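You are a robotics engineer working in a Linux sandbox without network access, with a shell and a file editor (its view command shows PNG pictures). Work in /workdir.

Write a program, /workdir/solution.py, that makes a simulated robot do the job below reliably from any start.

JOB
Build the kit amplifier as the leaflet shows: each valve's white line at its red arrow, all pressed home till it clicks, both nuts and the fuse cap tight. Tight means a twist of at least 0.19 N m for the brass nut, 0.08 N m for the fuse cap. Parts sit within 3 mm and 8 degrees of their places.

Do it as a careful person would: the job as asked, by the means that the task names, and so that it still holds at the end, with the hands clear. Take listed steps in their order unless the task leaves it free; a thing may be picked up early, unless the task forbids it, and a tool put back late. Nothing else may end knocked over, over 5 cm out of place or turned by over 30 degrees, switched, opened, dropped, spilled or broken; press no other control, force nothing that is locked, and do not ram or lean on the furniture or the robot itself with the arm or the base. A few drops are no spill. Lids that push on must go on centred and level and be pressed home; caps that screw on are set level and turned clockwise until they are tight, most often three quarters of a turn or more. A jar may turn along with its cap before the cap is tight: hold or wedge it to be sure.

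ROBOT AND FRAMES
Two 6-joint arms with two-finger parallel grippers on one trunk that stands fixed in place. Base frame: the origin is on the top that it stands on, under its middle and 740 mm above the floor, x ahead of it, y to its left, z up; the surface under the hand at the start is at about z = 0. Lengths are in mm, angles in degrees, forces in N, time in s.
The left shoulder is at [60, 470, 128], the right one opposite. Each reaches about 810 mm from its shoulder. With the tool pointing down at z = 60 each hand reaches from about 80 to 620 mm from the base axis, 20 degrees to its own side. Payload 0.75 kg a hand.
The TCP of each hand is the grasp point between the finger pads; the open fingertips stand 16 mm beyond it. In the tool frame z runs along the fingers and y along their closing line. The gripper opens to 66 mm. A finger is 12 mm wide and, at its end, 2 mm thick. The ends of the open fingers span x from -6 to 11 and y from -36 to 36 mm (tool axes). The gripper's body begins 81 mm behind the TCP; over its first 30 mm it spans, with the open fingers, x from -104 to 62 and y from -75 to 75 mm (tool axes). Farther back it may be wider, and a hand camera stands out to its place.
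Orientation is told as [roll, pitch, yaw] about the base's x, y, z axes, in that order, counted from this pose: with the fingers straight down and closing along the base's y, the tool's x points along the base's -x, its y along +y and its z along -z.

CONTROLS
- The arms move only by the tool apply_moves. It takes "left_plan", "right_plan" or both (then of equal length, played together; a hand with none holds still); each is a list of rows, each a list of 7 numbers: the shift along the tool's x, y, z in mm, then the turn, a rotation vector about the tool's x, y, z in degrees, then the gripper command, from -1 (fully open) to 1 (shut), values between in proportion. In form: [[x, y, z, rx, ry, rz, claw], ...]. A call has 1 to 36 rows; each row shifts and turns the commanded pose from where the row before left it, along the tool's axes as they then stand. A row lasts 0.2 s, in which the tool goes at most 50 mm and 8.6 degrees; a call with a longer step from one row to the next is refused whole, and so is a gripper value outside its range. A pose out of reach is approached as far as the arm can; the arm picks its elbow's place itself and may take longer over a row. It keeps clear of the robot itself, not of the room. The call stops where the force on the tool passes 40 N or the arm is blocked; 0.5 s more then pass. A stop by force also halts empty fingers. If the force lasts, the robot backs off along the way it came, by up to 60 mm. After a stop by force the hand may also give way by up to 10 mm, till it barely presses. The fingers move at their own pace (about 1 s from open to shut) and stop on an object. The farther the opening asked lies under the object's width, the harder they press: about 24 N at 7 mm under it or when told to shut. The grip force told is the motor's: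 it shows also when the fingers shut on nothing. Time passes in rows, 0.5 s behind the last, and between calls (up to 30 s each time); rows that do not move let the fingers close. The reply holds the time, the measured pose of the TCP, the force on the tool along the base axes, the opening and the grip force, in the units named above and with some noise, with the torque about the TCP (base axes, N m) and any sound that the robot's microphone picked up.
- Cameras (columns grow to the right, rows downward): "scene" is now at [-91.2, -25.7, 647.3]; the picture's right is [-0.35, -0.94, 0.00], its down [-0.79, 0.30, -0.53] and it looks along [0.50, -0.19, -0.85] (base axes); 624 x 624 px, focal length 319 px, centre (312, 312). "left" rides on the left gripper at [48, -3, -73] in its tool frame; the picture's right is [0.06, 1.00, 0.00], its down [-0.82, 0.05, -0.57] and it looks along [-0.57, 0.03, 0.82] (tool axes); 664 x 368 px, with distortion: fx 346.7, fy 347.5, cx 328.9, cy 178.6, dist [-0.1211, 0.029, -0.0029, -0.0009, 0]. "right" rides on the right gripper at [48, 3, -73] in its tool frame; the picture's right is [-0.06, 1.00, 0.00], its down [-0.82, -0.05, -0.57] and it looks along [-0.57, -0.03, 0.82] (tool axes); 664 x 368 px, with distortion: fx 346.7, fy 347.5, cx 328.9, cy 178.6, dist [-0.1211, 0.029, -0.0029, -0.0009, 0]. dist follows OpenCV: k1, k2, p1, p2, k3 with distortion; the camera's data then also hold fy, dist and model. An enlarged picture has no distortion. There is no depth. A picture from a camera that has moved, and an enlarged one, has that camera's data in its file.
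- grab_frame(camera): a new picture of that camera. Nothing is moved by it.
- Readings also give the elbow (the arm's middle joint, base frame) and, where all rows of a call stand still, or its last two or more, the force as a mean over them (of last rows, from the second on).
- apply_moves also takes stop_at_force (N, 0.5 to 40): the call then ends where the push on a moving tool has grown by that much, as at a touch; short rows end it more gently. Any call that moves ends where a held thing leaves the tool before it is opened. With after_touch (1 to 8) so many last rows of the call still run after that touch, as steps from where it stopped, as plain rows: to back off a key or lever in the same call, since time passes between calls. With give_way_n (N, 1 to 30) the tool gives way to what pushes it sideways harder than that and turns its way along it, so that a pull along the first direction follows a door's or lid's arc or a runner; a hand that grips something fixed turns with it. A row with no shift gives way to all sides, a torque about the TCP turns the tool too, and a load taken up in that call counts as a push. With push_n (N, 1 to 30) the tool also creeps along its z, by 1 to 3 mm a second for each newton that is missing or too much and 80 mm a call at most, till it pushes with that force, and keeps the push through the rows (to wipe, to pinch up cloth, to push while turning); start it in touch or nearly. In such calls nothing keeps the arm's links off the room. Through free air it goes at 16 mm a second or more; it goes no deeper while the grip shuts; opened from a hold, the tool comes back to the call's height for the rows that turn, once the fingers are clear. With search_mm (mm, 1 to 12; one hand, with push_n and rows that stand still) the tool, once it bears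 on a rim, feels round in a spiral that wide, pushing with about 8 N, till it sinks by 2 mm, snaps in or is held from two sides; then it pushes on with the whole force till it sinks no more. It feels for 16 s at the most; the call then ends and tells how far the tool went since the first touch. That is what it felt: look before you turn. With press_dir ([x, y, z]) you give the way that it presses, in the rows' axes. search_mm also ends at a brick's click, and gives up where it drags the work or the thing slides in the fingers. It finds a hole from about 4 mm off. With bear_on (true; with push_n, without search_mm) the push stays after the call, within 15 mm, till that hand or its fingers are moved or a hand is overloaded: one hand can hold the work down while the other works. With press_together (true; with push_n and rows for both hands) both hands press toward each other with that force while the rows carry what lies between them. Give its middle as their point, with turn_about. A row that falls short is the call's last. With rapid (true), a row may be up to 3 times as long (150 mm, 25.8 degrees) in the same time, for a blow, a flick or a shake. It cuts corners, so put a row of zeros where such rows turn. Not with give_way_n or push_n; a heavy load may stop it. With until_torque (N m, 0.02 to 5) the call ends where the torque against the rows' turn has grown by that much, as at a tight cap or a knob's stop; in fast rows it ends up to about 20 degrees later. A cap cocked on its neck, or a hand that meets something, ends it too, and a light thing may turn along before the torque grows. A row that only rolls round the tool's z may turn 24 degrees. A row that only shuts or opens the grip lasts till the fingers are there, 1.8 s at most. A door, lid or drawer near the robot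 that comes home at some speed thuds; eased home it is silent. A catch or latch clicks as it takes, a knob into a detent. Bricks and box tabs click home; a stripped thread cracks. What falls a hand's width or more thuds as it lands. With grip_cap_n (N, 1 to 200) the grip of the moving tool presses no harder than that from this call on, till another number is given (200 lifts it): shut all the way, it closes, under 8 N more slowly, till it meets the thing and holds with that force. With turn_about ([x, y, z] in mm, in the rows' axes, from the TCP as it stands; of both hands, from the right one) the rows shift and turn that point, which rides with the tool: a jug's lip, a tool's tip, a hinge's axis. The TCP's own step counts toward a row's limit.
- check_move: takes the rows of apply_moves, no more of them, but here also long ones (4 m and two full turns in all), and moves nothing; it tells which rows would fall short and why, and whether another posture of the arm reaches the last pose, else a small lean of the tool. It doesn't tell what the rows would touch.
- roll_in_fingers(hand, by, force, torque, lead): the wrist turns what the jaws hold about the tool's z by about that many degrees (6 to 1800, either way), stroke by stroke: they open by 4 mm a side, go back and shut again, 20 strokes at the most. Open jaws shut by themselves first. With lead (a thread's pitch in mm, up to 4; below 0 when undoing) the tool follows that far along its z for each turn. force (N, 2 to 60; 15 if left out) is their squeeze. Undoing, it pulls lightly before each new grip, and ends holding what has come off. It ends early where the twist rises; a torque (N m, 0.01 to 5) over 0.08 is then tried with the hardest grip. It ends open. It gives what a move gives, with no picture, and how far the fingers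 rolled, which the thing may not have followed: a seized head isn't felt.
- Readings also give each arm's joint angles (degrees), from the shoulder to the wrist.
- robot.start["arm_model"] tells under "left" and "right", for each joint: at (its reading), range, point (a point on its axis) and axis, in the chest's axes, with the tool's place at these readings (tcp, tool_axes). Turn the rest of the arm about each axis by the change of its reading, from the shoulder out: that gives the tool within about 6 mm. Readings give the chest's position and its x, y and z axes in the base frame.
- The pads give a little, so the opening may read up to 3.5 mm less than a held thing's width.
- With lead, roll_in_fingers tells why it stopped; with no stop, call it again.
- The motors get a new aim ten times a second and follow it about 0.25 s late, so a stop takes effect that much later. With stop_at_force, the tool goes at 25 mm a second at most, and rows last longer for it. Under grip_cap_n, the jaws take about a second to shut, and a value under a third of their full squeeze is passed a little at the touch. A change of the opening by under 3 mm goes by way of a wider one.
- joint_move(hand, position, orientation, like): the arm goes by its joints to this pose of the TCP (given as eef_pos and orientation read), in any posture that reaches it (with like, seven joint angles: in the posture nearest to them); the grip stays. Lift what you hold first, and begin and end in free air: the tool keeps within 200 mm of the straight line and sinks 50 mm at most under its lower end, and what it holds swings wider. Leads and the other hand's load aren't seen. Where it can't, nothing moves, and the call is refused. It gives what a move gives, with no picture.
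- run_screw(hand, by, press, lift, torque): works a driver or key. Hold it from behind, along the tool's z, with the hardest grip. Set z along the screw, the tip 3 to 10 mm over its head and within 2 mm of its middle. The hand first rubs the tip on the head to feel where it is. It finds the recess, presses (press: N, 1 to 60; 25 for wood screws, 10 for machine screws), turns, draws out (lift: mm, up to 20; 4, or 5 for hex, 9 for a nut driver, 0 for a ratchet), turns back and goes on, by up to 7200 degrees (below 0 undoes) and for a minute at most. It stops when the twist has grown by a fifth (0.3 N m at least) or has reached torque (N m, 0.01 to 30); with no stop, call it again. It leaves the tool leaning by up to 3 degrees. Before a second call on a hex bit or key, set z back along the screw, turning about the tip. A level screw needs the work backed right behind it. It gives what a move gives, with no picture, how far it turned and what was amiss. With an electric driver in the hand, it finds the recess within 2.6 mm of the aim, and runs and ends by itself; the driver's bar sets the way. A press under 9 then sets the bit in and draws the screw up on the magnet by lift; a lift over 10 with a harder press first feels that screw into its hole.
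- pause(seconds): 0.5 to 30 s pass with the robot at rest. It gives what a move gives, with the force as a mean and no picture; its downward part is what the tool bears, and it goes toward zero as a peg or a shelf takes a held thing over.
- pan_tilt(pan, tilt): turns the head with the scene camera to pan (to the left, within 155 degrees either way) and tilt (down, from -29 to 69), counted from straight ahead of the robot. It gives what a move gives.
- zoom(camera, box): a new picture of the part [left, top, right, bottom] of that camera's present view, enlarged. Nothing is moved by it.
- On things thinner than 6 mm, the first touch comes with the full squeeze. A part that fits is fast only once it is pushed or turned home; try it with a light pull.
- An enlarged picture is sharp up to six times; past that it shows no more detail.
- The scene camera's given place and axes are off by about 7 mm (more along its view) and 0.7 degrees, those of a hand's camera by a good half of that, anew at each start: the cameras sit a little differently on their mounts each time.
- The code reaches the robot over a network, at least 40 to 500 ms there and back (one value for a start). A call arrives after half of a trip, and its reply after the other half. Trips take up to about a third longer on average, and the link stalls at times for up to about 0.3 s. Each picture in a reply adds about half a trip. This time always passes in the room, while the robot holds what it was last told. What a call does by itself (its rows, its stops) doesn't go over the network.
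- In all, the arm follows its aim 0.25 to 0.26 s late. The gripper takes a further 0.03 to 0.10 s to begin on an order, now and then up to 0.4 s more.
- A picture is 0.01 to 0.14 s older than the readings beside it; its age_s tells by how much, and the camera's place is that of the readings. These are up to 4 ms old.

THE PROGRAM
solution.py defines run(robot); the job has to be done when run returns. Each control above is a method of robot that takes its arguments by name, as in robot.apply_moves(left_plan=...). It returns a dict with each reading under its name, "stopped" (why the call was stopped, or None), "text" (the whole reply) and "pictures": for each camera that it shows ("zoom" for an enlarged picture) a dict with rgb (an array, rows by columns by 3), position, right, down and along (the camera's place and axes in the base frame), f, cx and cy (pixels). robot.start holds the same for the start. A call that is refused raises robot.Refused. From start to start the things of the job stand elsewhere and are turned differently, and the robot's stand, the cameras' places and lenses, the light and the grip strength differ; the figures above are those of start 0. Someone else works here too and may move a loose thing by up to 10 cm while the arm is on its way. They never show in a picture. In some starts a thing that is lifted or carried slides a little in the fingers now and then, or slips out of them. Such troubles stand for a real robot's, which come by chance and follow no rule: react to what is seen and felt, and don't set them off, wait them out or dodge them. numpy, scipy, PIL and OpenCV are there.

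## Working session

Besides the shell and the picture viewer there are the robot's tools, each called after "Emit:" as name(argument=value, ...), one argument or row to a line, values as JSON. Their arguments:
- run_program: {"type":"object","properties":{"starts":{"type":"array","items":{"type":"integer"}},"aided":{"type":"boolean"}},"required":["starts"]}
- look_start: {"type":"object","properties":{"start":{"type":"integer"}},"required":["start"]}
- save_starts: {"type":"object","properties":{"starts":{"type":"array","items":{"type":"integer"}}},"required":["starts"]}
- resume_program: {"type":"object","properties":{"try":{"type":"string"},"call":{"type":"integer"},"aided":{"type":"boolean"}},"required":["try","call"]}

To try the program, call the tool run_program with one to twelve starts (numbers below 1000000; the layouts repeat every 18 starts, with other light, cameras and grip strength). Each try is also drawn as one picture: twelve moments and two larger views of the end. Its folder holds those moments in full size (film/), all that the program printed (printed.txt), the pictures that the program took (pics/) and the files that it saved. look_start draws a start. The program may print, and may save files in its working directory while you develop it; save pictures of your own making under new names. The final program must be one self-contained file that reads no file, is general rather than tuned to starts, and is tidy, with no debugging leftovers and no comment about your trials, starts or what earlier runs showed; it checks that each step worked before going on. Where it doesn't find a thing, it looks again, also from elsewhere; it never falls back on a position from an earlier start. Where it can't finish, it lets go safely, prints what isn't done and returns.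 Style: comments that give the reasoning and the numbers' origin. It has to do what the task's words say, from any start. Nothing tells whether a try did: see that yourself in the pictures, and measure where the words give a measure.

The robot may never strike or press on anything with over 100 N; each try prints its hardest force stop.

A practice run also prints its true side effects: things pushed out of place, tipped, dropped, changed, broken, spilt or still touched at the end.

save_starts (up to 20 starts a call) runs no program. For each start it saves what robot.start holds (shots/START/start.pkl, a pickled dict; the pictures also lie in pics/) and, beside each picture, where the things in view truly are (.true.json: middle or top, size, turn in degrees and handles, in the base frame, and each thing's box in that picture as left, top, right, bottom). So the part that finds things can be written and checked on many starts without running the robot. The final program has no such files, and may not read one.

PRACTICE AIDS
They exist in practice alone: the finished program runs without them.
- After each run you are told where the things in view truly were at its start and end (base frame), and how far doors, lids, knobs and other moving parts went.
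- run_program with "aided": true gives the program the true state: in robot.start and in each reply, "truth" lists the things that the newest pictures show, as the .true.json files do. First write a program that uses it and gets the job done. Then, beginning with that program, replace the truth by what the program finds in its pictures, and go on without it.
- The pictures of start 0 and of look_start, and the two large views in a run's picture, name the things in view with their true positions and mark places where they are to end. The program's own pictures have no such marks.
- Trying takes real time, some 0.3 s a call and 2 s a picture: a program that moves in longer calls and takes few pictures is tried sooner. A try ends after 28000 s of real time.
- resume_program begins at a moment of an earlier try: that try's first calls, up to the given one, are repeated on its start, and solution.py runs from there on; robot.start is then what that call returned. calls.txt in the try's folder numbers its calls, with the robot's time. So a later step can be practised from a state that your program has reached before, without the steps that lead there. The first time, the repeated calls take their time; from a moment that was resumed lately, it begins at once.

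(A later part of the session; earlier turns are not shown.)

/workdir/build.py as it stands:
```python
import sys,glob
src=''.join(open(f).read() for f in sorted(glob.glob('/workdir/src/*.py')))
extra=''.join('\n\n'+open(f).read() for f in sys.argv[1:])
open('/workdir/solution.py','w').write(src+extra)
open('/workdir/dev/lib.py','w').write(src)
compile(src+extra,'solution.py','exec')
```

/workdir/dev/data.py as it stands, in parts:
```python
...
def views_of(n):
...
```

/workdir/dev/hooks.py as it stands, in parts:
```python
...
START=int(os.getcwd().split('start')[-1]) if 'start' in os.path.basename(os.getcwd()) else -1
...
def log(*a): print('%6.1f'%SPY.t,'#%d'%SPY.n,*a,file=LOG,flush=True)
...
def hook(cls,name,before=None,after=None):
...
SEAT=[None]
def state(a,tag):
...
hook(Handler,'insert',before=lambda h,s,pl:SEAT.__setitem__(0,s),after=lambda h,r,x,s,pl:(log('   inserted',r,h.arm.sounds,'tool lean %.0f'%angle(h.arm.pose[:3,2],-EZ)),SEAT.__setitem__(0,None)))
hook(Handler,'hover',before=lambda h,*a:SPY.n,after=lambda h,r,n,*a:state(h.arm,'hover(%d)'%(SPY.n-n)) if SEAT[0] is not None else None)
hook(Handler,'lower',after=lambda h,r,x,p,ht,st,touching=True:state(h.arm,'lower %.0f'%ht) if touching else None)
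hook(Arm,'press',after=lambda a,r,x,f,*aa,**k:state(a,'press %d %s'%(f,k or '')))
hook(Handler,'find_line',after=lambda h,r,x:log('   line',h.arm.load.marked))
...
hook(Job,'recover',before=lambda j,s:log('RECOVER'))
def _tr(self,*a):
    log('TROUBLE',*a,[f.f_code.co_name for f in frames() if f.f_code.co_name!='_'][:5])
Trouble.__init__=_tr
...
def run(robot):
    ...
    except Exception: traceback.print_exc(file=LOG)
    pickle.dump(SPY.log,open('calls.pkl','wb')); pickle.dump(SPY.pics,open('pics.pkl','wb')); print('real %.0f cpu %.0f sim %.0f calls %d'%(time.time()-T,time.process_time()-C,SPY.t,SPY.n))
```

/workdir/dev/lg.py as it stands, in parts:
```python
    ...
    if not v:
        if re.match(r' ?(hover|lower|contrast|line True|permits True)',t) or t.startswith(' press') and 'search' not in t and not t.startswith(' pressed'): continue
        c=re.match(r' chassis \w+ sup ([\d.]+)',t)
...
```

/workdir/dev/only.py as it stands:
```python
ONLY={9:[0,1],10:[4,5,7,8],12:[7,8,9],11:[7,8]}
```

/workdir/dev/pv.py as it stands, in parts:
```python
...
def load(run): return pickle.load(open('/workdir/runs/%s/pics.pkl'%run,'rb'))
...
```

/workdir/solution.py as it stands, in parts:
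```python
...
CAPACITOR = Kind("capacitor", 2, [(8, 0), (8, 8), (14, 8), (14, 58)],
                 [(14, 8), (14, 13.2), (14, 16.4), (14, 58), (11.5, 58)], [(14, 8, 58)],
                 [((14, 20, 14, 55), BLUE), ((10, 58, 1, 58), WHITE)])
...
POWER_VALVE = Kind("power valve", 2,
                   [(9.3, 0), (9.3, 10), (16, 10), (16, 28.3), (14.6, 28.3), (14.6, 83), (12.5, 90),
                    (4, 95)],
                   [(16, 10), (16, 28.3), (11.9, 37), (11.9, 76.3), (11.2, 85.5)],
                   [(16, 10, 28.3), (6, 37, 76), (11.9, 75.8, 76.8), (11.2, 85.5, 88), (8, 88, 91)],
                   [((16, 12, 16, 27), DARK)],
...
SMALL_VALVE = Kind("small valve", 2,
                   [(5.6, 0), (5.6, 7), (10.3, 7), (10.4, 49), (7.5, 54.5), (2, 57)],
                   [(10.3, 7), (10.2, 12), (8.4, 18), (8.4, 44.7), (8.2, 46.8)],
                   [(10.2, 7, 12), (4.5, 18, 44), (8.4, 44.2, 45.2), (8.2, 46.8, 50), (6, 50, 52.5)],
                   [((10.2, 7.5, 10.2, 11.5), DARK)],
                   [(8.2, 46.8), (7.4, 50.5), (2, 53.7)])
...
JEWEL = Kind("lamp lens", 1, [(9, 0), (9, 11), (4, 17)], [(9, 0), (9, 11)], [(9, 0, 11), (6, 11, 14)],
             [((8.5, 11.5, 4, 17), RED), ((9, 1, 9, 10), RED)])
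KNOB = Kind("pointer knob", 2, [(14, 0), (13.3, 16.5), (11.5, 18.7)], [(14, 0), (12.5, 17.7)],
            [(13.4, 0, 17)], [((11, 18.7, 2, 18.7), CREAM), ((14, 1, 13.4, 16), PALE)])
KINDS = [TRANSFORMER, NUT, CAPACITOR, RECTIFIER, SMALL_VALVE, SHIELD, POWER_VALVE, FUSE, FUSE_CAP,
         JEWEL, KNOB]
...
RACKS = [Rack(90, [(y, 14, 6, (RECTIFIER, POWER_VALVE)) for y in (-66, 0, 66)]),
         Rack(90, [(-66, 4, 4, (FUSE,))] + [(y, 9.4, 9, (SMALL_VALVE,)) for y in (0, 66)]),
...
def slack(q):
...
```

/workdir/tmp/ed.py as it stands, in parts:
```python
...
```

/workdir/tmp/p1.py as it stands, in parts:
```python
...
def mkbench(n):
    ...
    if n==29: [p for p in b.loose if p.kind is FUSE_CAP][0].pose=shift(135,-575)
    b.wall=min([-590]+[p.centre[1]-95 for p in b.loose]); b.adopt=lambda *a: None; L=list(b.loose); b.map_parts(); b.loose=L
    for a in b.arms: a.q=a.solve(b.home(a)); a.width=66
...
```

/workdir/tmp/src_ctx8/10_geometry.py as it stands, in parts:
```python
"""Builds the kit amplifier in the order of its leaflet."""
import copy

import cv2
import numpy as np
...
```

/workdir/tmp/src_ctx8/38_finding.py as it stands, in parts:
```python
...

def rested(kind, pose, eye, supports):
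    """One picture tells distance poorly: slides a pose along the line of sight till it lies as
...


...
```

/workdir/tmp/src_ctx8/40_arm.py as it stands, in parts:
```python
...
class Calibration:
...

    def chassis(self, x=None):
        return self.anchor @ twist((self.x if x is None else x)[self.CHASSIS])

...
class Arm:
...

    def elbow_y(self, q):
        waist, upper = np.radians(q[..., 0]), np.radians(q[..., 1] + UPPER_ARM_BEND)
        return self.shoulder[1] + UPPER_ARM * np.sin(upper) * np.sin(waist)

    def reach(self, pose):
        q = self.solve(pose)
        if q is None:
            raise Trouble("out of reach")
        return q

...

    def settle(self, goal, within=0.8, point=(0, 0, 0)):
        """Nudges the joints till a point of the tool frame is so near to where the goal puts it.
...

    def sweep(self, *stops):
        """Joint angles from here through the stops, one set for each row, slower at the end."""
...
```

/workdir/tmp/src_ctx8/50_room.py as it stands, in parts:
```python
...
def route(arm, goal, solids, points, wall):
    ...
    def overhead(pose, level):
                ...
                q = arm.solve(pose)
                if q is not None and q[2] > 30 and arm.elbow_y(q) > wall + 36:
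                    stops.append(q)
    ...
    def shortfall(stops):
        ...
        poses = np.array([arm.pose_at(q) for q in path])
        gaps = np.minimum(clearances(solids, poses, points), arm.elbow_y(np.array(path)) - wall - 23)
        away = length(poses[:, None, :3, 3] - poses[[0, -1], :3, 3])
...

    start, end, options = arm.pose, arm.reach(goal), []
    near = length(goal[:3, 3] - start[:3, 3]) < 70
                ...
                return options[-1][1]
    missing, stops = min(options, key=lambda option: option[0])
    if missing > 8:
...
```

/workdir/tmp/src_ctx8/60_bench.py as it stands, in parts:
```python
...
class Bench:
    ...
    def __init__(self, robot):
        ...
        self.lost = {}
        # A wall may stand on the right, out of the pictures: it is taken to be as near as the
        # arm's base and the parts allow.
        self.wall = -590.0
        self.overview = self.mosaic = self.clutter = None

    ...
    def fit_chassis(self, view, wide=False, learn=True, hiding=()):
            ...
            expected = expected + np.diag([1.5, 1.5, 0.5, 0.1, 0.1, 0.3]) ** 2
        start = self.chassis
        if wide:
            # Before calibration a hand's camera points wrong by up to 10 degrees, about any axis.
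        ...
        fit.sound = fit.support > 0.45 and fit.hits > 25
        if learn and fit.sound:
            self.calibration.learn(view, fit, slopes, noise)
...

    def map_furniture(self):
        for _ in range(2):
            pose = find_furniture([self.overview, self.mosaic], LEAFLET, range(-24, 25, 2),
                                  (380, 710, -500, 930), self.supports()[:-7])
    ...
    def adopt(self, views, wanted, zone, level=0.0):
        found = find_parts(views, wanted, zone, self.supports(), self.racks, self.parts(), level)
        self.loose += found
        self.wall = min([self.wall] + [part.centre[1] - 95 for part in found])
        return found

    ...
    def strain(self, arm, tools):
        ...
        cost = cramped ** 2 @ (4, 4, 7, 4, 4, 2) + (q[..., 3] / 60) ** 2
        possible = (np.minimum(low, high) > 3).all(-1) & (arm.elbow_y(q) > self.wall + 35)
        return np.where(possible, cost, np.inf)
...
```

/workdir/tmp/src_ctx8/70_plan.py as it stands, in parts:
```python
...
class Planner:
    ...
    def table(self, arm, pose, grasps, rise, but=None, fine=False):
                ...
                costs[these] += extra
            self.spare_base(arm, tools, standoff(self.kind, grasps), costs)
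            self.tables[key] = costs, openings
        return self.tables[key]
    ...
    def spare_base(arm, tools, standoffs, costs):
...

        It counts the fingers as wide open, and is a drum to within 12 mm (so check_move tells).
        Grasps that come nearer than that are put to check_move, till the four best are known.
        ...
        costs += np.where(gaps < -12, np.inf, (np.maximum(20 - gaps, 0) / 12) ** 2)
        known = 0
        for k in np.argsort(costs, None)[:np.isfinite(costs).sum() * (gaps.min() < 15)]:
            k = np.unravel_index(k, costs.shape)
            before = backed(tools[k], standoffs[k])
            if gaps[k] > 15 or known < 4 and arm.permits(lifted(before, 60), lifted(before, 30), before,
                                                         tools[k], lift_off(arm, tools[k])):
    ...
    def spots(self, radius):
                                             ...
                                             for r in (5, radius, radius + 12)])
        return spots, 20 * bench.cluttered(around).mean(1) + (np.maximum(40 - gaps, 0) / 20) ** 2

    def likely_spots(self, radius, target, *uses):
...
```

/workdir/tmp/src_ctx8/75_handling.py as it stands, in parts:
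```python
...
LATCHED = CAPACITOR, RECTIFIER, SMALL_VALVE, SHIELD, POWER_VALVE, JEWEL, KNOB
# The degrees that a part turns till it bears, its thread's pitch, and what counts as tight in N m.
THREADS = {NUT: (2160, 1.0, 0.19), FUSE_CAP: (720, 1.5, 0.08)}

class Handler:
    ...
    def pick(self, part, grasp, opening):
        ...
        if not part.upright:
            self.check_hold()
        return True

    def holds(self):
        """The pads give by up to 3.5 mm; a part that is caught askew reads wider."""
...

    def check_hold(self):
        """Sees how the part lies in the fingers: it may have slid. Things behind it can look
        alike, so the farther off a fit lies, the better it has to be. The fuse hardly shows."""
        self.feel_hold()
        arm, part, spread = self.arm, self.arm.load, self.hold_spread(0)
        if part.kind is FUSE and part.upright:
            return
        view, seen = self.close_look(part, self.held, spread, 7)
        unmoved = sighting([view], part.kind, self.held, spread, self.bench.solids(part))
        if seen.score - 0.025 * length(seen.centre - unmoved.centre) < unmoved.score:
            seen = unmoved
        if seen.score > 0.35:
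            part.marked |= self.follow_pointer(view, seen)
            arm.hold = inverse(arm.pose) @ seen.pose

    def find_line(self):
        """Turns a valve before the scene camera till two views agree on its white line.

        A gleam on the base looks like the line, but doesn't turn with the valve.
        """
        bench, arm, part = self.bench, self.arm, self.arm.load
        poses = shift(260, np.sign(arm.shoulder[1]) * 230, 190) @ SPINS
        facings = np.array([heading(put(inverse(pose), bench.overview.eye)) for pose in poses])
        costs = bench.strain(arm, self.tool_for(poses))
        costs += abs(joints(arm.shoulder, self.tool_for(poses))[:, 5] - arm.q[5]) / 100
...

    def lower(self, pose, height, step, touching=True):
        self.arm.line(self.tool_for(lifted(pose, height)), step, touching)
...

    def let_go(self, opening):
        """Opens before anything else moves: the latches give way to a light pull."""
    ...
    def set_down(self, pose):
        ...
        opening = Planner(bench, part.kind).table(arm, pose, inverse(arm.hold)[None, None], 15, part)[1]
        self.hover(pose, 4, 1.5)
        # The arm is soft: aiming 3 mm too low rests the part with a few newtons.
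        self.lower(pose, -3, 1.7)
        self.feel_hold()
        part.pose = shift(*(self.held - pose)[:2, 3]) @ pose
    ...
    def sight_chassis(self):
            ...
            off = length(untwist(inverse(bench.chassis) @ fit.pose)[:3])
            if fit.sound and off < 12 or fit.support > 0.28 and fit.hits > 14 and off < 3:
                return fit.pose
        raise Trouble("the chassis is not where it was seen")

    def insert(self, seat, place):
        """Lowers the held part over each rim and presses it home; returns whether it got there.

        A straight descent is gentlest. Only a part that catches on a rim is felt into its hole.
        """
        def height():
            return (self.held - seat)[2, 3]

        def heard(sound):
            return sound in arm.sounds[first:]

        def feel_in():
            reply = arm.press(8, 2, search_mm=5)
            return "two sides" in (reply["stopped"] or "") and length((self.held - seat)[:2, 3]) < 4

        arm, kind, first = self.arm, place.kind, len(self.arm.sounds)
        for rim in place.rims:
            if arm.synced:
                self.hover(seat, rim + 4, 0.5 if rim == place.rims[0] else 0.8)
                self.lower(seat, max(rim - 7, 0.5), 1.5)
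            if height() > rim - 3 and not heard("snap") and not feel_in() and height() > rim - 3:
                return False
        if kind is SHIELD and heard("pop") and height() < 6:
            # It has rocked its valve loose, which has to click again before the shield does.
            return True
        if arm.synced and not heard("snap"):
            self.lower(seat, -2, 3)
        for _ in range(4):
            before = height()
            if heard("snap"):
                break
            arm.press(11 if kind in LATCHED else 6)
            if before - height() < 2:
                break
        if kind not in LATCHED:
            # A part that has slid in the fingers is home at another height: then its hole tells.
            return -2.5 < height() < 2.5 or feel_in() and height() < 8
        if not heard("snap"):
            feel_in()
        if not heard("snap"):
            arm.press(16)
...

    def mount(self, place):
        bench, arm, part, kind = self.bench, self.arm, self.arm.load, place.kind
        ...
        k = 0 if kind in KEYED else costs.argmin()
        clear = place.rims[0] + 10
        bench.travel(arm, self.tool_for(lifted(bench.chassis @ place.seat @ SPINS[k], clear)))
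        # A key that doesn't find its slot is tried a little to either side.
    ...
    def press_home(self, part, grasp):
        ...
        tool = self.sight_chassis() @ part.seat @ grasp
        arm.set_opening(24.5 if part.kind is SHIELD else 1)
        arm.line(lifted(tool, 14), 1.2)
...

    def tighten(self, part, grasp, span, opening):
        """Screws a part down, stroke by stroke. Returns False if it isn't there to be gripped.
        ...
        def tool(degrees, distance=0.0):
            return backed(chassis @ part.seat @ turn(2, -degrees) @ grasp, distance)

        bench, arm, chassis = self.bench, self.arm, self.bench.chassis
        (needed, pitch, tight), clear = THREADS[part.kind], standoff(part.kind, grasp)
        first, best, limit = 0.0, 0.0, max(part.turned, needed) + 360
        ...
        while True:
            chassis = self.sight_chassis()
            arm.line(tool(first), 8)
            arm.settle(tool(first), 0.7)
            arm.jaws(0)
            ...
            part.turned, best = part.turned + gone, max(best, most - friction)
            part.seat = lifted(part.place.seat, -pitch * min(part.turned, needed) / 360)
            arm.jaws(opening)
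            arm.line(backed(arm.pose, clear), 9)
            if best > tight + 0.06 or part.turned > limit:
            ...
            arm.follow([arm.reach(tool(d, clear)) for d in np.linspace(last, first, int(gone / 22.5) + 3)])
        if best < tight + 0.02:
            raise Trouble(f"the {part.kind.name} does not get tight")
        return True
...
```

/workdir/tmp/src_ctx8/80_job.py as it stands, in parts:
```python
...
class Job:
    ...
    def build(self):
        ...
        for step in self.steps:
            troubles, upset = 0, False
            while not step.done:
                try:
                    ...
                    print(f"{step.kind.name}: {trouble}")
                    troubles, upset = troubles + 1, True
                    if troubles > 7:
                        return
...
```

```bash
cd /workdir && sed -n 135,300p src/38_finding.py | grep -v '^\s*$'
```

```text
    @property
    def upright(self):
        return lean(self.pose) < 12
    def overlaps(self, other):
        return any(b.solid.gap(put(a.pose, a.kind.points * (0.5, 0.5, 1)))[12:-12].min() < -1
                   for a, b in ((self, other), (other, self)))
# How far a rough match may be off, along and about the part's own axes.
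STANDING, FALLEN = (4, 4, 0.01, 0.01, 0.01, 0.01), (6, 6, 6, 8, 8, 0.01)
def in_the_way(solids, view, kind, pose):
    """The solids that may hide some of a part."""
    middle = put(pose, kind.middle)
    return [solid for solid in solids if solid.gap([middle])[0] > 0
            and (solid.low < np.maximum(middle + kind.height, view.eye)).all()
            and (solid.high > np.minimum(middle - kind.height, view.eye)).all()]
def sighting(views, kind, pose, spread, solids):
    """A part fitted to the views from a rough pose, and scored."""
    hiding = in_the_way(solids, views[0], kind, pose)
    reaches = max(views[0].scale(pose[:3, 3]) / 1.7, 1) * np.array([4, 3, 2, 2])
    pose = Fit(views, seen_outline(kind, hiding), pose, spread, reaches).pose
    return Part(kind, pose, likeness(views, kind, pose, hiding))
def recognised(view, kind, pose, spread, solids, reach):
    """A part that should be within reach mm of a pose, fitted from there and from the best match."""
    middle, scale = put(pose, kind.middle), view.scale(put(pose, kind.middle))
    outline = seen_outline(kind, in_the_way(solids, view, kind, pose))(view, pose)
    guesses = [pose]
    if len(outline):
        offset = EdgeMap(view, 0.8 * scale).best(moved(pose, outline), reach * scale)[1]
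        guesses.append(shift(*(view.on_level(view.project(middle) + offset, middle[2]) - middle)) @ pose)
    return max((sighting([view], kind, guess, spread, solids) for guess in guesses),
               key=lambda part: part.score)
def shaken(views, part, solids):
    """The best fit round about a fallen part's: its many like edges can hold a fit awry."""
    kind = part.kind
    for _ in range(2):
        about = part.pose @ shift(*kind.middle)
        shakes = np.vstack([np.diag([0, 0, 4, 6, 8, 0])[2:5] * sign for sign in (-1, 1)])
        part = max([part] + [sighting(views, kind, about @ twist(x) @ shift(*-kind.middle), FALLEN,
                                      solids) for x in shakes], key=lambda part: part.score)
    return part
def find_parts(views, wanted, zone, supports, racks, known, level=0.0):
    """The parts that views show in a zone at a level, no more of a kind than wanted says.
    supports are the solids of the furniture, racks the racks with their poses, and known the
    parts that are accounted for. What stands clearly is taken first; the kinds that are still
    missing then are sought in every attitude, among the edges that nothing explains.
    """
    def standing(kind):
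        poses = matches(edges, kind, [shift(z=level)], zone, spacing, 0.12)
        holes = [pose @ shift(0, y, z) for rack, pose in racks
                 for y, _, z, kinds in rack.holes if kind in kinds]
        parts = [sighting(views, kind, pose, STANDING, solids())
                 for pose in distinct(poses, kind, 10, 3)]
        return [part for part in parts if clearances(supports, [part.pose], kind.points) > -6] + [
            sighting(views, kind, pose, STANDING, solids()) for pose in holes
            if zone[0] < pose[0, 3] < zone[1] and zone[2] < pose[1, 3] < zone[3]]
    def fallen(kind):
        poses = matches(edges, kind, [lifted(pose, level) for pose in tipped(kind)], zone,
                        2 * spacing, 0.05)
        parts = [sighting(views, kind, pose, FALLEN, solids()) for pose in distinct(poses, kind, 50, 6, 8)]
        for part in sorted(parts, key=lambda part: -part.score)[:5]:
            part = shaken(views, part, solids())
            if len(views) == 1:
                part.pose = rested(kind, part.pose, view.eye, supports)
            if clearances(supports, [part.pose], kind.points) > -4:
                yield part
    def merit(part):
        """Squat parts seldom fall over, and their few edges fit in many places."""
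        doubt = 0.35 if part.kind is FUSE else 0.25 if part.kind.height < 50 else 0
        return part.score - doubt * (not part.upright)
    def take(parts, least):
        for part in sorted(parts, key=merit, reverse=True):
            kind = part.kind
            if (merit(part) > least and kind in missing()
                    and not any(part.overlaps(other) for other in known + found)):
                # Edges that a part just taken explains or hides no longer count for this one.
                hiding = in_the_way(solids(), view, kind, part.pose)
                part.score = min(part.score, likeness(views, kind, part.pose, hiding) + 0.1)
                if merit(part) > least:
                    found.append(part)
    def missing():
        return [kind for kind in wanted if sum(part.kind is kind for part in found) < wanted[kind]]
    def solids():
        return supports + [part.solid for part in known + found]
    view, found = views[0], []
    ground = view.on_level(view.centre, level)
    scale, spacing = view.scale(ground), min(length(ground - view.eye) / 14, 45)
    view = view.without([solid for solid in supports if solid.high[2] > level + 20])
    edges = EdgeMap(view, 1.1 * scale)
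    take([part for kind in missing() for part in standing(kind)], 0.6)
    if missing():
        edges = EdgeMap(view.without([part.solid for part in known + found]), 1.5 * scale)
        take([part for kind in missing() for part in standing(kind)], 0.52)
        take([part for kind in missing() for part in (*standing(kind), *fallen(kind))], 0.42)
    return found
# A valve's white line runs up its base: the base's radius, and the heights between which to look.
BASES = {RECTIFIER: (16.2, 13, 26), POWER_VALVE: (16.2, 13, 26), SMALL_VALVE: (10.5, 8, 11.3)}
DEGREES = np.arange(360)
def ridges(view, rings, width):
    """For each degree round some rings, how much lighter it is than both its sides."""
    tone = np.median(view.sample(view.project(rings)).min(-1), 0)
    tone = np.mean([np.roll(tone, k) for k in range(-int(width / 4), int(width / 4) + 1)], 0)
    sides = np.roll(tone, int(width)), np.roll(tone, -int(width))
    return tone - np.maximum(*sides), tone - np.minimum(*sides)
def peak(values, near, span):
    """The middle of the hump of some values by degree that lies within a span of a degree."""
    around = near + np.arange(-span, span + 1)
    values = np.nan_to_num(values[around % 360])
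    weights = np.maximum(values - 0.4 * values.max(), 0) + 1e-9
    return weights @ around / weights.sum()
def line_contrast(view, kind, pose):
    """How clearly a white line of 2.2 mm shows at each degree round a valve; NaN where unseen."""
    radius, low, high = BASES[kind]
    rings = np.array([moved(pose, arc(0, 0, z, radius, 360, -0.5, 359.5))[:, :3]
                      for z in np.linspace(low, high, 5)])
    facing = heading(put(inverse(pose), view.eye))
    seen = (abs(wrap(DEGREES - facing)) < 58) & view.shows(view.project(rings)).all(0)
    return np.where(seen, ridges(view, rings, np.degrees(2.2 / radius))[0], np.nan)
def pointer_turn(view, pose):
    """How far a knob's black pointer lies from the +y of its pose; None if it doesn't show."""
    rings = np.array([moved(pose, arc(0, 0, KNOB.height, r, 360, -0.5, 359.5))[:, :3]
                      for r in np.linspace(6, 10, 5)])
    darkness = -ridges(view, rings, 18)[1]
    return wrap(peak(darkness, darkness.argmax(), 15) - 90) if darkness.max() > 25 else None
def agreed_line(contrasts):
    """The degree at which all views that have it in sight show a line (None if there is none),
    and whether two of them do. The line's contrast is 40 and more, the grain's under 10."""
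    nearby = np.fmax.reduce([np.roll(contrasts, k, 1) for k in range(-4, 5)]) + 0 * contrasts
    least = np.nan_to_num(np.fmin.reduce(nearby))
    best = least.argmax()
    if least[best] < 14:
        return None, False
    seeing = contrasts[np.isfinite(contrasts[:, best])]
    return np.mean([peak(view, best, 14) for view in seeing]), len(seeing) > 1
```

```bash
cd /workdir && cat > tmp/c1.py <<'E'
exec(open('/workdir/tmp/ed.py').read())
span(A,'    def elbow_y(self, q):','    def reach(self',
'''    def elbow_y(self, q):
        """How far to the right the arm sticks out: by its elbow (48 mm thick), or leaning back by
        the corner of its upper arm (35 mm)."""
        waist, upper = np.sin(np.radians(q[..., 0])), np.radians(q[..., 1])
        return self.shoulder[1] + np.minimum(
            UPPER_ARM * np.sin(upper + np.radians(UPPER_ARM_BEND)) * waist - 48,
            300 * np.sin(upper) * waist - 35)

''')
span(A,'    def settle(self, goal','    def sweep(',
'''    def settle(self, goal, within, point=(0, 0, 0), way=EZ):
        """Nudges the joints till a point of the tool frame is so near to where the goal puts it.

        Errors along the way it will go on count less. The wrist joints jump by 0.3 degree when they
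        break free, so they are left alone once the tool points right to 0.8 degree, and each try
        asks for less.
        """
        for nudges in range(8):
            miss = put(goal, point) - put(self.pose, point)
            askew = length(untwist(inverse(goal) @ self.pose)[3:]) > 0.8
            near = length(miss - 0.7 * (miss @ way) * way) < within + 0.12 * nudges
            if nudges == 7 or near and not askew:
                return
            if askew:
                self.follow([self.reach(goal)])
            else:
                _, slopes = derivative(
                    lambda q: put(self.pose_at(np.r_[q, self.q[3:]]), point), self.q[:3])
                self.follow([self.q + np.r_[np.linalg.solve(slopes, miss), 0, 0, 0]])

    def dip(self, goal, point, above, below, within=0.5):
        """Lets a point of the tool frame down through where a goal puts it, from so far above to so
        far below, by the shoulder alone. Returns how far above that place it ends.

        Joints that move together get out of step by their friction, which throws the point a
        millimetre aside. One joint keeps to its arc, and drags nothing if it is held up.
        """
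        q, target = self.reach(goal), put(goal, point)
        down = np.degrees(1 / length((target - self.shoulder)[:2])) * np.eye(6)[1]
        start = self.pose_at(q - above * down)
        self.line(start, 4, touching=True)
        self.settle(start, within, point, unit(put(start, point) - target))
        drop = put(self.pose, point)[2] - target[2] + below
        self.follow(np.linspace(self.q, self.q + drop * down, int(abs(drop) / 1.6) + 2)[1:], touching=True)
        return put(self.pose, point)[2] - target[2]

    def undip(self, height):
        """Lifts the tool by the shoulder alone."""
        up = -np.degrees(height / length((self.pose[:3, 3] - self.shoulder)[:2])) * np.eye(6)[1]
        self.follow(np.linspace(self.q, self.q + up, int(height / 4) + 2)[1:], touching=True)

''')
sub(R,"arm.elbow_y(q) > wall + 36","arm.elbow_y(q) > wall + 7")
sub(R,"arm.elbow_y(np.array(path)) - wall - 23)","arm.elbow_y(np.array(path)) - wall + 6)")
span(R,"    start, end, options = arm.pose","    missing, stops = min(",
'''    def detours(a, b):
        """Straight across; with the arm folded, which keeps it off the far things; or swerving."""
        yield []
        yield [q * (1, 0, 0, 0, 0, 1) + (0, -15, 95, 0, 95, 0) for q in (a, b)]
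        for waist, roll in ((20, 0), (-20, 0), (0, 70), (0, -70), (40, 0), (-40, 0)):
            yield [np.clip((a + b) / 2 + (waist, 0, 0, 0, 0, roll), JOINT_LOW, JOINT_HIGH)]

    @functools.cache
    def ways(level):
        ups, downs = overhead(start, level), overhead(goal, level)[::-1] + [end]
        return [ups + middle + downs for middle in detours([arm.q, *ups][-1], downs[0])]

    start, end, options = arm.pose, arm.reach(goal), []
    near = length(goal[:3, 3] - start[:3, 3]) < 70
    for detour in range(8):
        for level in (0, 90, 125, 170, 215, 280)[0 if near else 2:]:
            stops = ways(level)[detour]
            options.append((shortfall(stops), stops))
            if options[-1][0] <= 0.8 * detour:
                return stops
''')
sub(G,"import copy\n","import copy\nimport functools\n")
sub(B,"(arm.elbow_y(q) > self.wall + 35)","(arm.elbow_y(q) > self.wall + 6)")
sub(B,'''        # A wall may stand on the right, out of the pictures: it is taken to be as near as the
        # arm's base and the parts allow.
        self.wall = -590.0
''','''        # Till the wall on the right is seen, it is taken to stand close by the arm's base.
        self.wall = -600.0
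        # After troubles, plans get chance costs of up to this much, so that they are not repeated.
        self.whim, self.chance = 0.0, np.random.default_rng(0)
''')
sub(B,'''        found = find_parts(views, wanted, zone, self.supports(), self.racks, self.parts(), level)
        self.loose += found
        self.wall = min([self.wall] + [part.centre[1] - 95 for part in found])
''','''        found = find_parts(views, wanted, zone, self.supports(), self.racks, self.parts(), level)
        self.loose += found
        self.wall = min([self.wall] + [part.centre[1] - 75 for part in found])
''')
sub(B,'''    def map_furniture(self):
''','''    def map_furniture(self):
        self.wall = min(self.wall, table_end(self.overview) + 8)
''')
sub(FI,'''def rested(kind''','''def table_end(view):
    """The y at which the table's wood ends on the right, or goes out of sight. The wood has
    log(red / blue) over 0.6, walls under 0.25."""
    x, y = np.meshgrid(np.arange(250, 660, 10), np.arange(-560, -900, -3))
    pixels = view.project(np.stack([x, y, 0 * x], -1))
    red, _, blue = np.log(view.sample(pixels, view.rgb) + 6.0).T
    wooden = ((red - blue > 0.42).T & view.shows(pixels)).sum(1) > 5
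    return min(y[wooden, 0], default=0)


def rested(kind''')
span(B,'        start = self.chassis\n        if wide:','        if learn and fit.sound:',
'''        starts = [self.chassis]
        if wide:
            # Before calibration a hand's camera points wrong by up to 10 degrees, about any axis.
            edges, starts = EdgeMap(view, 2, 1.0), []
            for pose in (self.chassis @ turn(2, yaw) for yaw in (-8, -5, -2.5, 0, 2.5, 5, 8)):
                offset = edges.best(moved(pose, outline(view, pose)), 70)[1]
                swing = np.r_[0, 0, 0, np.degrees(offset[::-1] / view.focal * (-1, 1)), 0]
                starts.append(view.pose @ twist(swing) @ inverse(view.pose) @ pose)
        reaches = (8, 6, 4, 3, 2, 2)[0 if wide else 1:]
        fit = max((Fit([view], outline, self.chassis, expected, reaches, start) for start in starts),
                  key=lambda fit: fit.hits)
        # True fits have 70 to 90 % of their samples on edges, false ones under 50 %.
        fit.sound = fit.support > 0.6 and fit.hits > 25
''')
sub(PL,'''            self.spare_base(arm, tools, standoff(self.kind, grasps), costs)
''','''            costs += self.bench.whim * self.bench.chance.random(costs.shape)
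            self.spare_base(arm, tools, standoff(self.kind, grasps), costs)
''')
sub(PL,'''        return spots, 20 * bench.cluttered(around).mean(1) + (np.maximum(40 - gaps, 0) / 20) ** 2
''','''        return spots, (20 * bench.cluttered(around).mean(1) + (np.maximum(40 - gaps, 0) / 20) ** 2
                       + bench.whim * bench.chance.random(len(spots)))
''')
span(PL,'''        It counts the fingers as wide open''','''        known = 0''',
'''        To within 5 mm, it keeps three points of the wide open hand so far from four points in
        the base. Grasps that come near that are put to check_move, till the four best are known.
        """
        base = [arm.shoulder * (1, 1, 0) + (x, y, 54) for x in (-18, 29) for y in (-19, 19)]
        hand = np.array([(4, -33, 12, 1), (4, 33, 12, 1), (1, -42, -44, 1), (1, 42, -44, 1), (-76, 0, -117, 1)])
        placed = (hand @ np.swapaxes(tools, -1, -2))[..., :3]
        gaps = (length(placed[..., None, :] - base).min(-1) - (88, 88, 109, 109, 92)).min(-1)
        costs += np.where(gaps < -9, np.inf, (np.maximum(15 - gaps, 0) / 8) ** 2)
''')
sub(PL,"keeps three points","keeps five points")
sub(PL,"(gaps.min() < 15)]","(gaps.min() < 13)]"); sub(PL,"if gaps[k] > 15 or","if gaps[k] > 13 or")
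sub(J,'''                    troubles, upset = troubles + 1, True
''','''                    self.bench.whim, troubles, upset = troubles, troubles + 1, True
''')
sub(J,'''            troubles, upset = 0, False
''','''            self.bench.whim, troubles, upset = 0.0, 0, False
''')
E
python3 tmp/c1.py && python3 build.py && head -20 src/10_geometry.py && cat > tmp/w2.py <<'E'
import sys; sys.path[:0]=['dev','tmp']
from data import *
F=pickle.load(open('tmp/furn.pkl','rb'))
for n in range(18,36):
    S,v,ov=views_of(n)
    x, y = np.meshgrid(np.arange(250, 660, 10), np.arange(-560, -900, -3)); px=ov.project(np.stack([x,y,0*x],-1)); r,_,b=np.log(ov.sample(px,ov.rgb)+6.).T; t=(r-b).T; sh=ov.shows(px)
    w=min(p[1,3] for p in F[n]['R'][:2])-320
    print(n%18,table_end(ov),round(w),'wood %.2f wall %.2f'%(np.median(t[sh&(y>w+10)]),np.percentile(t[sh&(y<w-10)],95) if (sh&(y<w-10)).any() else 0),end=' | ')
E
python3 tmp/w2.py
```

```text
"""Builds the kit amplifier in the order of its leaflet."""
import copy
import functools

import cv2
import numpy as np
from scipy.spatial.transform import Rotation

cv2.setNumThreads(1)

# Lengths are in mm and angles in degrees. A pose is a 4 x 4 matrix; a twist is a shift and a
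# rotation vector, six numbers in all.

EX, EY, EZ = np.eye(3)


class Trouble(Exception):
    """A step did not work; the caller tries again or gives the part up."""


0 -818 -827 wood 0.54 wall -0.03 | 1 -710 -725 wood 0.53 wall -0.10 | 2 -617 -628 wood 0.55 wall -0.06 | 3 -614 -625 wood 0.48 wall -0.12 | 4 -611 -623 wood 0.55 wall -0.06 | 5 -623 -631 wood 0.61 wall 0.00 | 6 -668 -678 wood 0.59 wall -0.02 | 7 -614 -624 wood 0.62 wall -0.01 | 8 -611 -627 wood 0.42 wall -0.16 | 9 -668 -678 wood 0.71 wall 0.08 | 10 -656 -673 wood 0.44 wall -0.17 | 11 -689 -724 wood 0.41 wall -0.21 | 12 -722 -728 wood 0.73 wall 0.09 | 13 -611 -622 wood 0.64 wall 0.02 | 14 -662 -672 wood 0.63 wall 0.00 | 15 -623 -629 wood 0.78 wall 0.13 | 16 -611 -623 wood 0.50 wall -0.11 | 17 -617 -626 wood 0.55 wall -0.09 | 
```

```bash
cd /workdir && cat > tmp/c2.py <<'E'
exec(open('/workdir/tmp/ed.py').read())
sub(FI,"log(red / blue) over 0.6, walls under 0.25.","log(red / blue) over 0.4, walls under 0.15."); sub(FI,"red - blue > 0.42","red - blue > 0.27")
sub(B,"table_end(self.overview) + 8","table_end(self.overview) + 4")
span(H,'    def check_hold(self):','    def find_line(',
'''    def check_hold(self):
        """Sees how the part lies in the fingers: it may have slid, or swung about the pads. Things
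        behind it can look alike, so the farther off a fit lies, the better it has to be. The fuse
        hardly shows."""
        self.feel_hold()
        arm, part, spread = self.arm, self.arm.load, self.hold_spread(0)
        if part.kind is FUSE and part.upright:
            return
        view, seen = self.close_look(part, self.held, spread, 7)
        solids = self.bench.solids(part)
        unmoved = sighting([view], part.kind, self.held, spread, solids)
        if seen.score - 0.025 * length(seen.centre - unmoved.centre) < unmoved.score:
            seen = unmoved
        if seen.score < 0.42:
            view, pads = self.bench.look(arm.name), arm.pose @ shift(z=12)
            swung = max((recognised(view, part.kind, pads @ turn(1, swing) @ inverse(pads) @ self.held,
                                    spread, solids, 5) for swing in range(-78, 79, 12)),
                        key=lambda part: part.score)
            seen = swung if swung.score > max(seen.score + 0.15, 0.45) else seen
        if seen.score > 0.35:
            part.marked |= self.follow_pointer(view, seen)
            arm.hold = inverse(arm.pose) @ seen.pose

''')
span(H,'    def lower(self','    def let_go(',
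'''    def lower(self, pose, height, step):
        self.arm.line(self.tool_for(lifted(pose, height)), step, touching=True)

    def dip(self, pose, below, within=0.5):
        """Lets the held part's foot down through a pose, from 4 mm above; returns its height."""
        return self.arm.dip(self.tool_for(pose), self.arm.hold[:3, 3], 4, below, within)

''')
sub(H,'''        self.hover(pose, 4, 1.5)
        # The arm is soft: aiming 3 mm too low rests the part with a few newtons.
        self.lower(pose, -3, 1.7)
''','''        # The arm is soft: aiming 3 mm too low rests the part with a few newtons.
        self.dip(pose, 3, 2)
''')
sub(H,'''            if fit.sound and off < 12 or fit.support > 0.28 and fit.hits > 14 and off < 3:
                return fit.pose
''','''            if fit.sound and off < 12 or fit.support > 0.28 and fit.hits > 14 and off < 3:
                return fit.pose
            if fit.count < 50:
                return bench.chassis
''')
span(H,'    def insert(self','    def mount(',
'''    def insert(self, seat, place):
        """Lowers the held part over each rim and presses it home; returns whether it got there.

        A part that catches on a rim is tried all round the aim, with a light touch each time. The
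        robot's own search comes last, as it can make a tall part swing in the fingers.
        """
        def height():
            return (self.held - seat)[2, 3]

        def heard(sound):
            return sound in arm.sounds[first:]

        def feel_in():
            reply = arm.press(8, 2, search_mm=5)
            return "two sides" in (reply["stopped"] or "") and length((self.held - seat)[:2, 3]) < 4

        arm, kind, first = self.arm, place.kind, len(self.arm.sounds)
        for rim in place.rims:
            for aside in ASIDES if arm.synced else ():
                aim = shift(*aside[0] * arm.pose[:2, 0] + aside[1] * arm.pose[:2, 1]) @ seat
                if self.dip(lifted(aim, rim), 4.5) < -2.2 or heard("snap") or not arm.synced:
                    seat = aim
                    break
                if aside != ASIDES[-1]:
                    arm.undip(3)
            if height() > rim - 2.2 and not heard("snap") and not feel_in() and height() > rim - 3:
                return False
        if kind is SHIELD and arm.synced and not heard("snap"):
            self.lower(seat, 1.5, 2)
        if kind is SHIELD and heard("pop") and height() < 6:
            # It has rocked its valve loose, which has to click again before the shield does.
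            return True
        if arm.synced and not heard("snap"):
            self.lower(seat, -2.5, 2 if rim < 20 else 4)
        for _ in range(4):
            before = height()
            if heard("snap"):
                break
            arm.press(11 if kind in LATCHED else 6)
            if before - height() < 2:
                break
        if kind not in LATCHED:
            # A part that has slid in the fingers is home at another height: then its hole tells.
            return -2.5 < height() < 2.5 or feel_in() and height() < 8
        if not heard("snap"):
            feel_in()
        if not heard("snap"):
            arm.press(16)
        arm.load.clicked = heard("snap")
        return arm.load.clicked

''')
sub(H,'''THREADS = {NUT''','''# Where a hole is tried for, along the tool's x and y: it takes a part from about 1.2 mm off.
ASIDES = (0, 0), (1.3, 0), (-1.3, 0), (0, 1.3), (0, -1.3), (0, 0.01)
THREADS = {NUT''')
sub(H,'''# The degrees that a part turns till it bears, its thread's pitch, and what counts as tight in N m.
''','')
sub(H,'''THREADS = {NUT''','''# The degrees that a part turns till it bears, its thread's pitch, and what counts as tight in N m.
THREADS = {NUT''')
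sub(H,'''            self.check_hold()
            seat = self.sight_chassis()''','''            self.check_hold()
            if angle(arm.hold[:3, 2], planned[:3, 2]) > 10:
                raise Trouble(f"the {kind.name} has swung in the fingers")
            seat = self.sight_chassis()''')
sub(H,'''        clear = place.rims[0] + 10
''','''        clear, planned = place.rims[0] + 10, arm.hold
''')
span(H,'''        arm.set_opening(24.5''','''    def tighten(''',
'''        arm.set_opening(24.5 if part.kind is SHIELD else 0)
        # The least drag at the top can lever a part out of its latch: hence the shoulder alone.
        height = arm.dip(tool, 16 * EZ, 13, 6)
        arm.undip(16)
        sounds = [sound for sound in arm.sounds[first:] if sound in ("snap", "pop")]
        part.clicked = sounds[-1] == "snap" if sounds else part.clicked
        return height

''')
sub(H,'''            return backed(chassis @ part.seat @ turn(2, -degrees) @ grasp, distance)

        bench, arm, chassis = self.bench, self.arm, self.bench.chassis
''','''            return backed(pose @ turn(2, -degrees) @ grasp, distance)

        bench, arm, pose = self.bench, self.arm, self.bench.chassis @ part.seat
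''')
sub(H,'''            chassis = self.sight_chassis()
            arm.line(tool(first), 8)
''','''            # The chassis may have slid under the last stroke, and the hand may face away from it.
            seen = self.close_look(part, pose, ENLARGED * np.array([2, 2, 0.5, 0.2, 0.2, 0.1]), 5)[1]
            if seen.score > 0.4:
                pose = shift(*(seen.pose - pose)[:2, 3]) @ pose
            arm.line(tool(first), 8)
''')
sub(H,'''            part.seat = lifted(part.place.seat, -pitch * min(part.turned, needed) / 360)
''','''            part.seat = lifted(part.place.seat, -pitch * min(part.turned, needed) / 360)
            pose = lifted(pose, (bench.chassis @ part.seat - pose)[2, 3])
''')
sub(H,'''        if best < tight + 0.02:
''','''        bench.calibration.loosen_chassis()
        if best < tight + 0.02:
''')
sub(A,'''    def chassis(self, x=None):''','''    def loosen_chassis(self):
        """Allows for the chassis having slid by a millimetre or two."""
        self.covariance[self.CHASSIS, self.CHASSIS] += np.diag([1.5, 1.5, 0, 0, 0, 0.5]) ** 2

    def chassis(self, x=None):''')
E
python3 tmp/c2.py && python3 build.py && python3 tmp/w2.py | tr '|' '\n' | awk '{printf "%s:%s/%s ",$1,$2,$3}'; sed -i 's/^def mkbench(n):/Arm.permits=lambda a,*p: True\ndef mkbench(n):/; s/b.wall=min(\[-590\]+\[p.centre\[1\]-95 for p in b.loose\])/b.wall=min([table_end(ov)+4]+[p.centre[1]-75 for p in b.loose])/' tmp/p1.py; (timeout 550 python3 tmp/p1.py 18 19 20 21 22 23 24 25 26 > tmp/pa.txt 2>&1 & timeout 550 python3 tmp/p1.py 27 28 29 30 31 32 33 34 35 > tmp/pb.txt 2>&1; wait); cat tmp/pa.txt tmp/pb.txt | cut -c1-330
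```

```text
0:-821/-827 1:-713/-725 2:-620/-628 3:-617/-625 4:-614/-623 5:-623/-631 6:-671/-678 7:-617/-624 8:-614/-627 9:-671/-678 10:-662/-673 11:-710/-724 12:-725/-728 13:-614/-622 14:-662/-672 15:-626/-629 16:-614/-623 17:-617/-626 :/ 18 32s relays 4 
19 45s relays 4 rectifier valve 7: r^31/8 v60@45,-185 r^0/9 in 0 c0.0
20 34s relays 4 rectifier valve 9: r^24/9 v60@45,-155 r^12/9 in 12 c0.8 | small valve 9: r^31/9 v60@75,-155 r^12/9 in 12 c0.9
21 40s relays 6 small valve 21: r^20/3 v3@549,-379 r^30/9 v60@75,-125 r^12/9 in 12 c0.9
22 36s relays 2 rectifier valve 7: r^29/9 v60@45,-155 r^12/9 in 12 c0.7
23 43s relays 5 power valve 14: r^36/3 v60@45,-185 r^0/8 in 0 c0.0
24 36s relays 3 
25 37s relays 4 small valve 7: r^6/9 v60@45,-185 r^12/9 in 12 c0.9
26 29s relays 3 capacitor 9: l^45/9 v45@75,-215 r^0/9 in 0 c0.2
27 22s relays 2 
28 35s relays 4 
29 42s relays 5 small valve 11: r^32/3 v60@45,-185 r^0/9 in 0 c0.0
30 51s relays 7 power valve 8: r^37/8 v60@15,-215 r^0/8 in 0 c0.0
31 31s relays 4 
32 18s relays 2 
33 45s relays 6 rectifier valve 9: r^29/9 v60@15,-215 r^12/9 in 12 c1.5 | small valve 17: r^0/9 v1@290,-529 r^45/9 v45@105,205 l^0/9 in 0 c0.1
34 39s relays 2 
35 22s relays 3 
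```

```bash
cd /workdir && python3 - <<'E'
exec(open('/workdir/tmp/ed.py').read())
K='/workdir/dev/hooks.py'
span(K,"hook(Handler,'hover'","hook(Arm,'press'",
'''DIP=[None]
def settled(a,r,x,goal,within,point=(0,0,0),way=EZ):
    m=put(a.pose,point)-put(goal,point); DIP[0]=m-way*m[2]/way[2]
hook(Arm,'settle',after=settled)
hook(Arm,'dip',before=lambda a,*x,**k:SPY.n,after=lambda a,r,n,*x,**k:state(a,'dip(%d) %.1f miss %s'%(SPY.n-n,r,DIP[0][:2])))
hook(Handler,'lower',after=lambda h,r,x,p,ht,st:state(h.arm,'lower %.0f'%ht))
''')
sub(K,"    log('TROUBLE',*a,","    snapshot()\n    log('TROUBLE',*a,")
sub(K,"def _tr(self,*a):",'''def snapshot():
    b=SPY.bench
    if b is None or b.mosaic is None: return
    st=dict(x=b.calibration.x,anchor=b.calibration.anchor,wall=b.wall,racks=[(RACKS.index(r),p) for r,p in b.racks],leaflets=b.leaflets,
        parts=[(KINDS.index(p.kind),p.pose,p in b.mounted,p.marked) for p in b.parts()],arms=[(a.q,a.width,a.hold,b.parts().index(a.load) if a.load in b.parts() else None) for a in b.arms])
    pickle.dump(st,open('state%d.pkl'%SPY.n,'wb'))
def _tr(self,*a):''')
sub(K,"print('real %.0f cpu %.0f sim %.0f calls %d'%(time.time()-T,time.process_time()-C,SPY.t,SPY.n))","import resource; print('real %.0f cpu %.0f sim %.0f calls %d began %s rss %d'%(time.time()-T,time.process_time()-C,SPY.t,SPY.n,time.strftime('%H:%M',time.gmtime(T)),resource.getrusage(resource.RUSAGE_SELF).ru_maxrss//1024))")
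sub('/workdir/dev/lg.py',"(hover|lower|contrast","(hover|dip\\(\\d+\\) -[2-9]|lower|contrast")
E
cat > dev/e7.py <<'E'
DIPS={49:SMALL_VALVE,50:SMALL_VALVE,52:POWER_VALVE,53:CAPACITOR,56:KNOB,62:JEWEL}
_insert=Handler.insert
def insert(h,seat,place):
    arm,kind=h.arm,place.kind
    if DIPS.get(START) is kind:
        DIPS.pop(START); rng=np.random.default_rng(START); rim=place.rims[0]; out=[]; SEAT[0]=seat
        def relook():
            arm.undip(8); old=arm.hold; h.check_hold(); log('   HOLD change',untwist(inverse(old)@arm.hold))
        for k in range(24):
            r=0.4+2.2*((k*7)%24)/23; a=k*2.4; off=r*np.array([np.cos(a),np.sin(a)])
            aim=shift(*off[0]*arm.pose[:2,0]+off[1]*arm.pose[:2,1])@seat
            z=h.dip(lifted(aim,rim),4.5); real=off+arm.pose[:2,:2].T@DIP[0][:2]
            end=arm.pose[:2,:2].T@(h.held-seat)[:2,3]
            log('DIPTEST %.1f %.1f z %.1f end %.1f %.1f'%(*real,z,*end))
            if 'snap' in arm.sounds: return True
            arm.undip(3 if z>-2.2 else 7)
            if k%6==5: relook()
        for k in range(4):
            a=k*1.57+0.5; off=2.3*np.array([np.cos(a),np.sin(a)])
            aim=shift(*off[0]*arm.pose[:2,0]+off[1]*arm.pose[:2,1])@seat
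            z=h.dip(lifted(aim,rim),4.5); zs=[z]
            if z>-2.2:
                lever=length((seat[:3,3]-arm.shoulder)[:2]); q0=arm.q+np.degrees((z+4.5)/lever)*np.eye(6)[1]+slack(arm.q)[1][1]*np.eye(6)[1]*0.7
                l2=length(arm.hold[:3,3]+WRIST_TO_TCP*EZ); T=np.arange(1,37)
                rad=0.6+T/36*2.4; ang=T/12*2*np.pi
                path=q0+np.degrees(np.c_[rad*np.cos(ang)/lever,0*T,0*T,0*T,rad*np.sin(ang)/l2,0*T])
                for j in range(0,36,4):
                    ways=np.tanh(np.diff(np.vstack([q0,path]),axis=0)/0.03)
                    arm.play([arm.resting(q)+(slack(q)[1]-arm.extra[:,1])*w for q,w in zip(path[j:j+4],ways[j:j+4])])
                    zs.append((h.held-seat)[2,3]-rim)
                    log('     slide',arm.pose[:2,:2].T@(h.held-seat)[:2,3],'%.1f'%zs[-1],arm.reply[arm.name+'_wrist_force'])
                    if zs[-1]<z-2: break
            log('SLIDETEST',off,np.array(zs))
            if 'snap' in arm.sounds: return True
            arm.undip(3 if zs[-1]>-2.2 else 8); relook()
    return _insert(h,seat,place)
Handler.insert=insert
_home=Handler.press_home
def press_home(h,part,grasp):
    r=_home(h,part,grasp); arm=h.arm
    if START==49 and part.kind is SMALL_VALVE:
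        tool=h.sight_chassis()@part.seat@grasp; keep=list(arm.sounds)
        for depth in (3,6,9,12,'pop',2,4,6,'pop',3,6):
            arm.sounds.clear(); arm.sync()
            if depth=='pop':
                arm.dip(tool,16*EZ,5,2); arm.press(10); arm.rise(24); z=0
            else:
                z=arm.dip(tool,16*EZ,5,depth); s=list(arm.sounds); arm.undip(8)
            log('PRODTEST',depth,'%.1f'%z,arm.sounds)
        arm.undip(10); arm.sounds[:]=keep
    return r
Handler.press_home=press_home
E
echo 'ONLY={49:[4,5],50:[4,7,8],52:[6],53:[2],54:[4],56:[3,10],59:[4,6],62:[2,9],64:[4,5],65:[7,8],66:[6,7,8],57:[4]}' > dev/only.py
python3 build.py dev/hooks.py dev/only.py dev/e7.py && python3 -c "import solution" ; rm -f log.txt; python3 -m pyflakes solution.py 2>/dev/null | head; free -m; (while true; do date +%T; free -m | sed -n 2p; pgrep -fc solution; sleep 120; done > tmp/mem.txt 2>&1 &)
```

```text
               total        used        free      shared  buff/cache   available
Mem:            3987         411        3180          13         620        3575
Swap:              0           0           0
```

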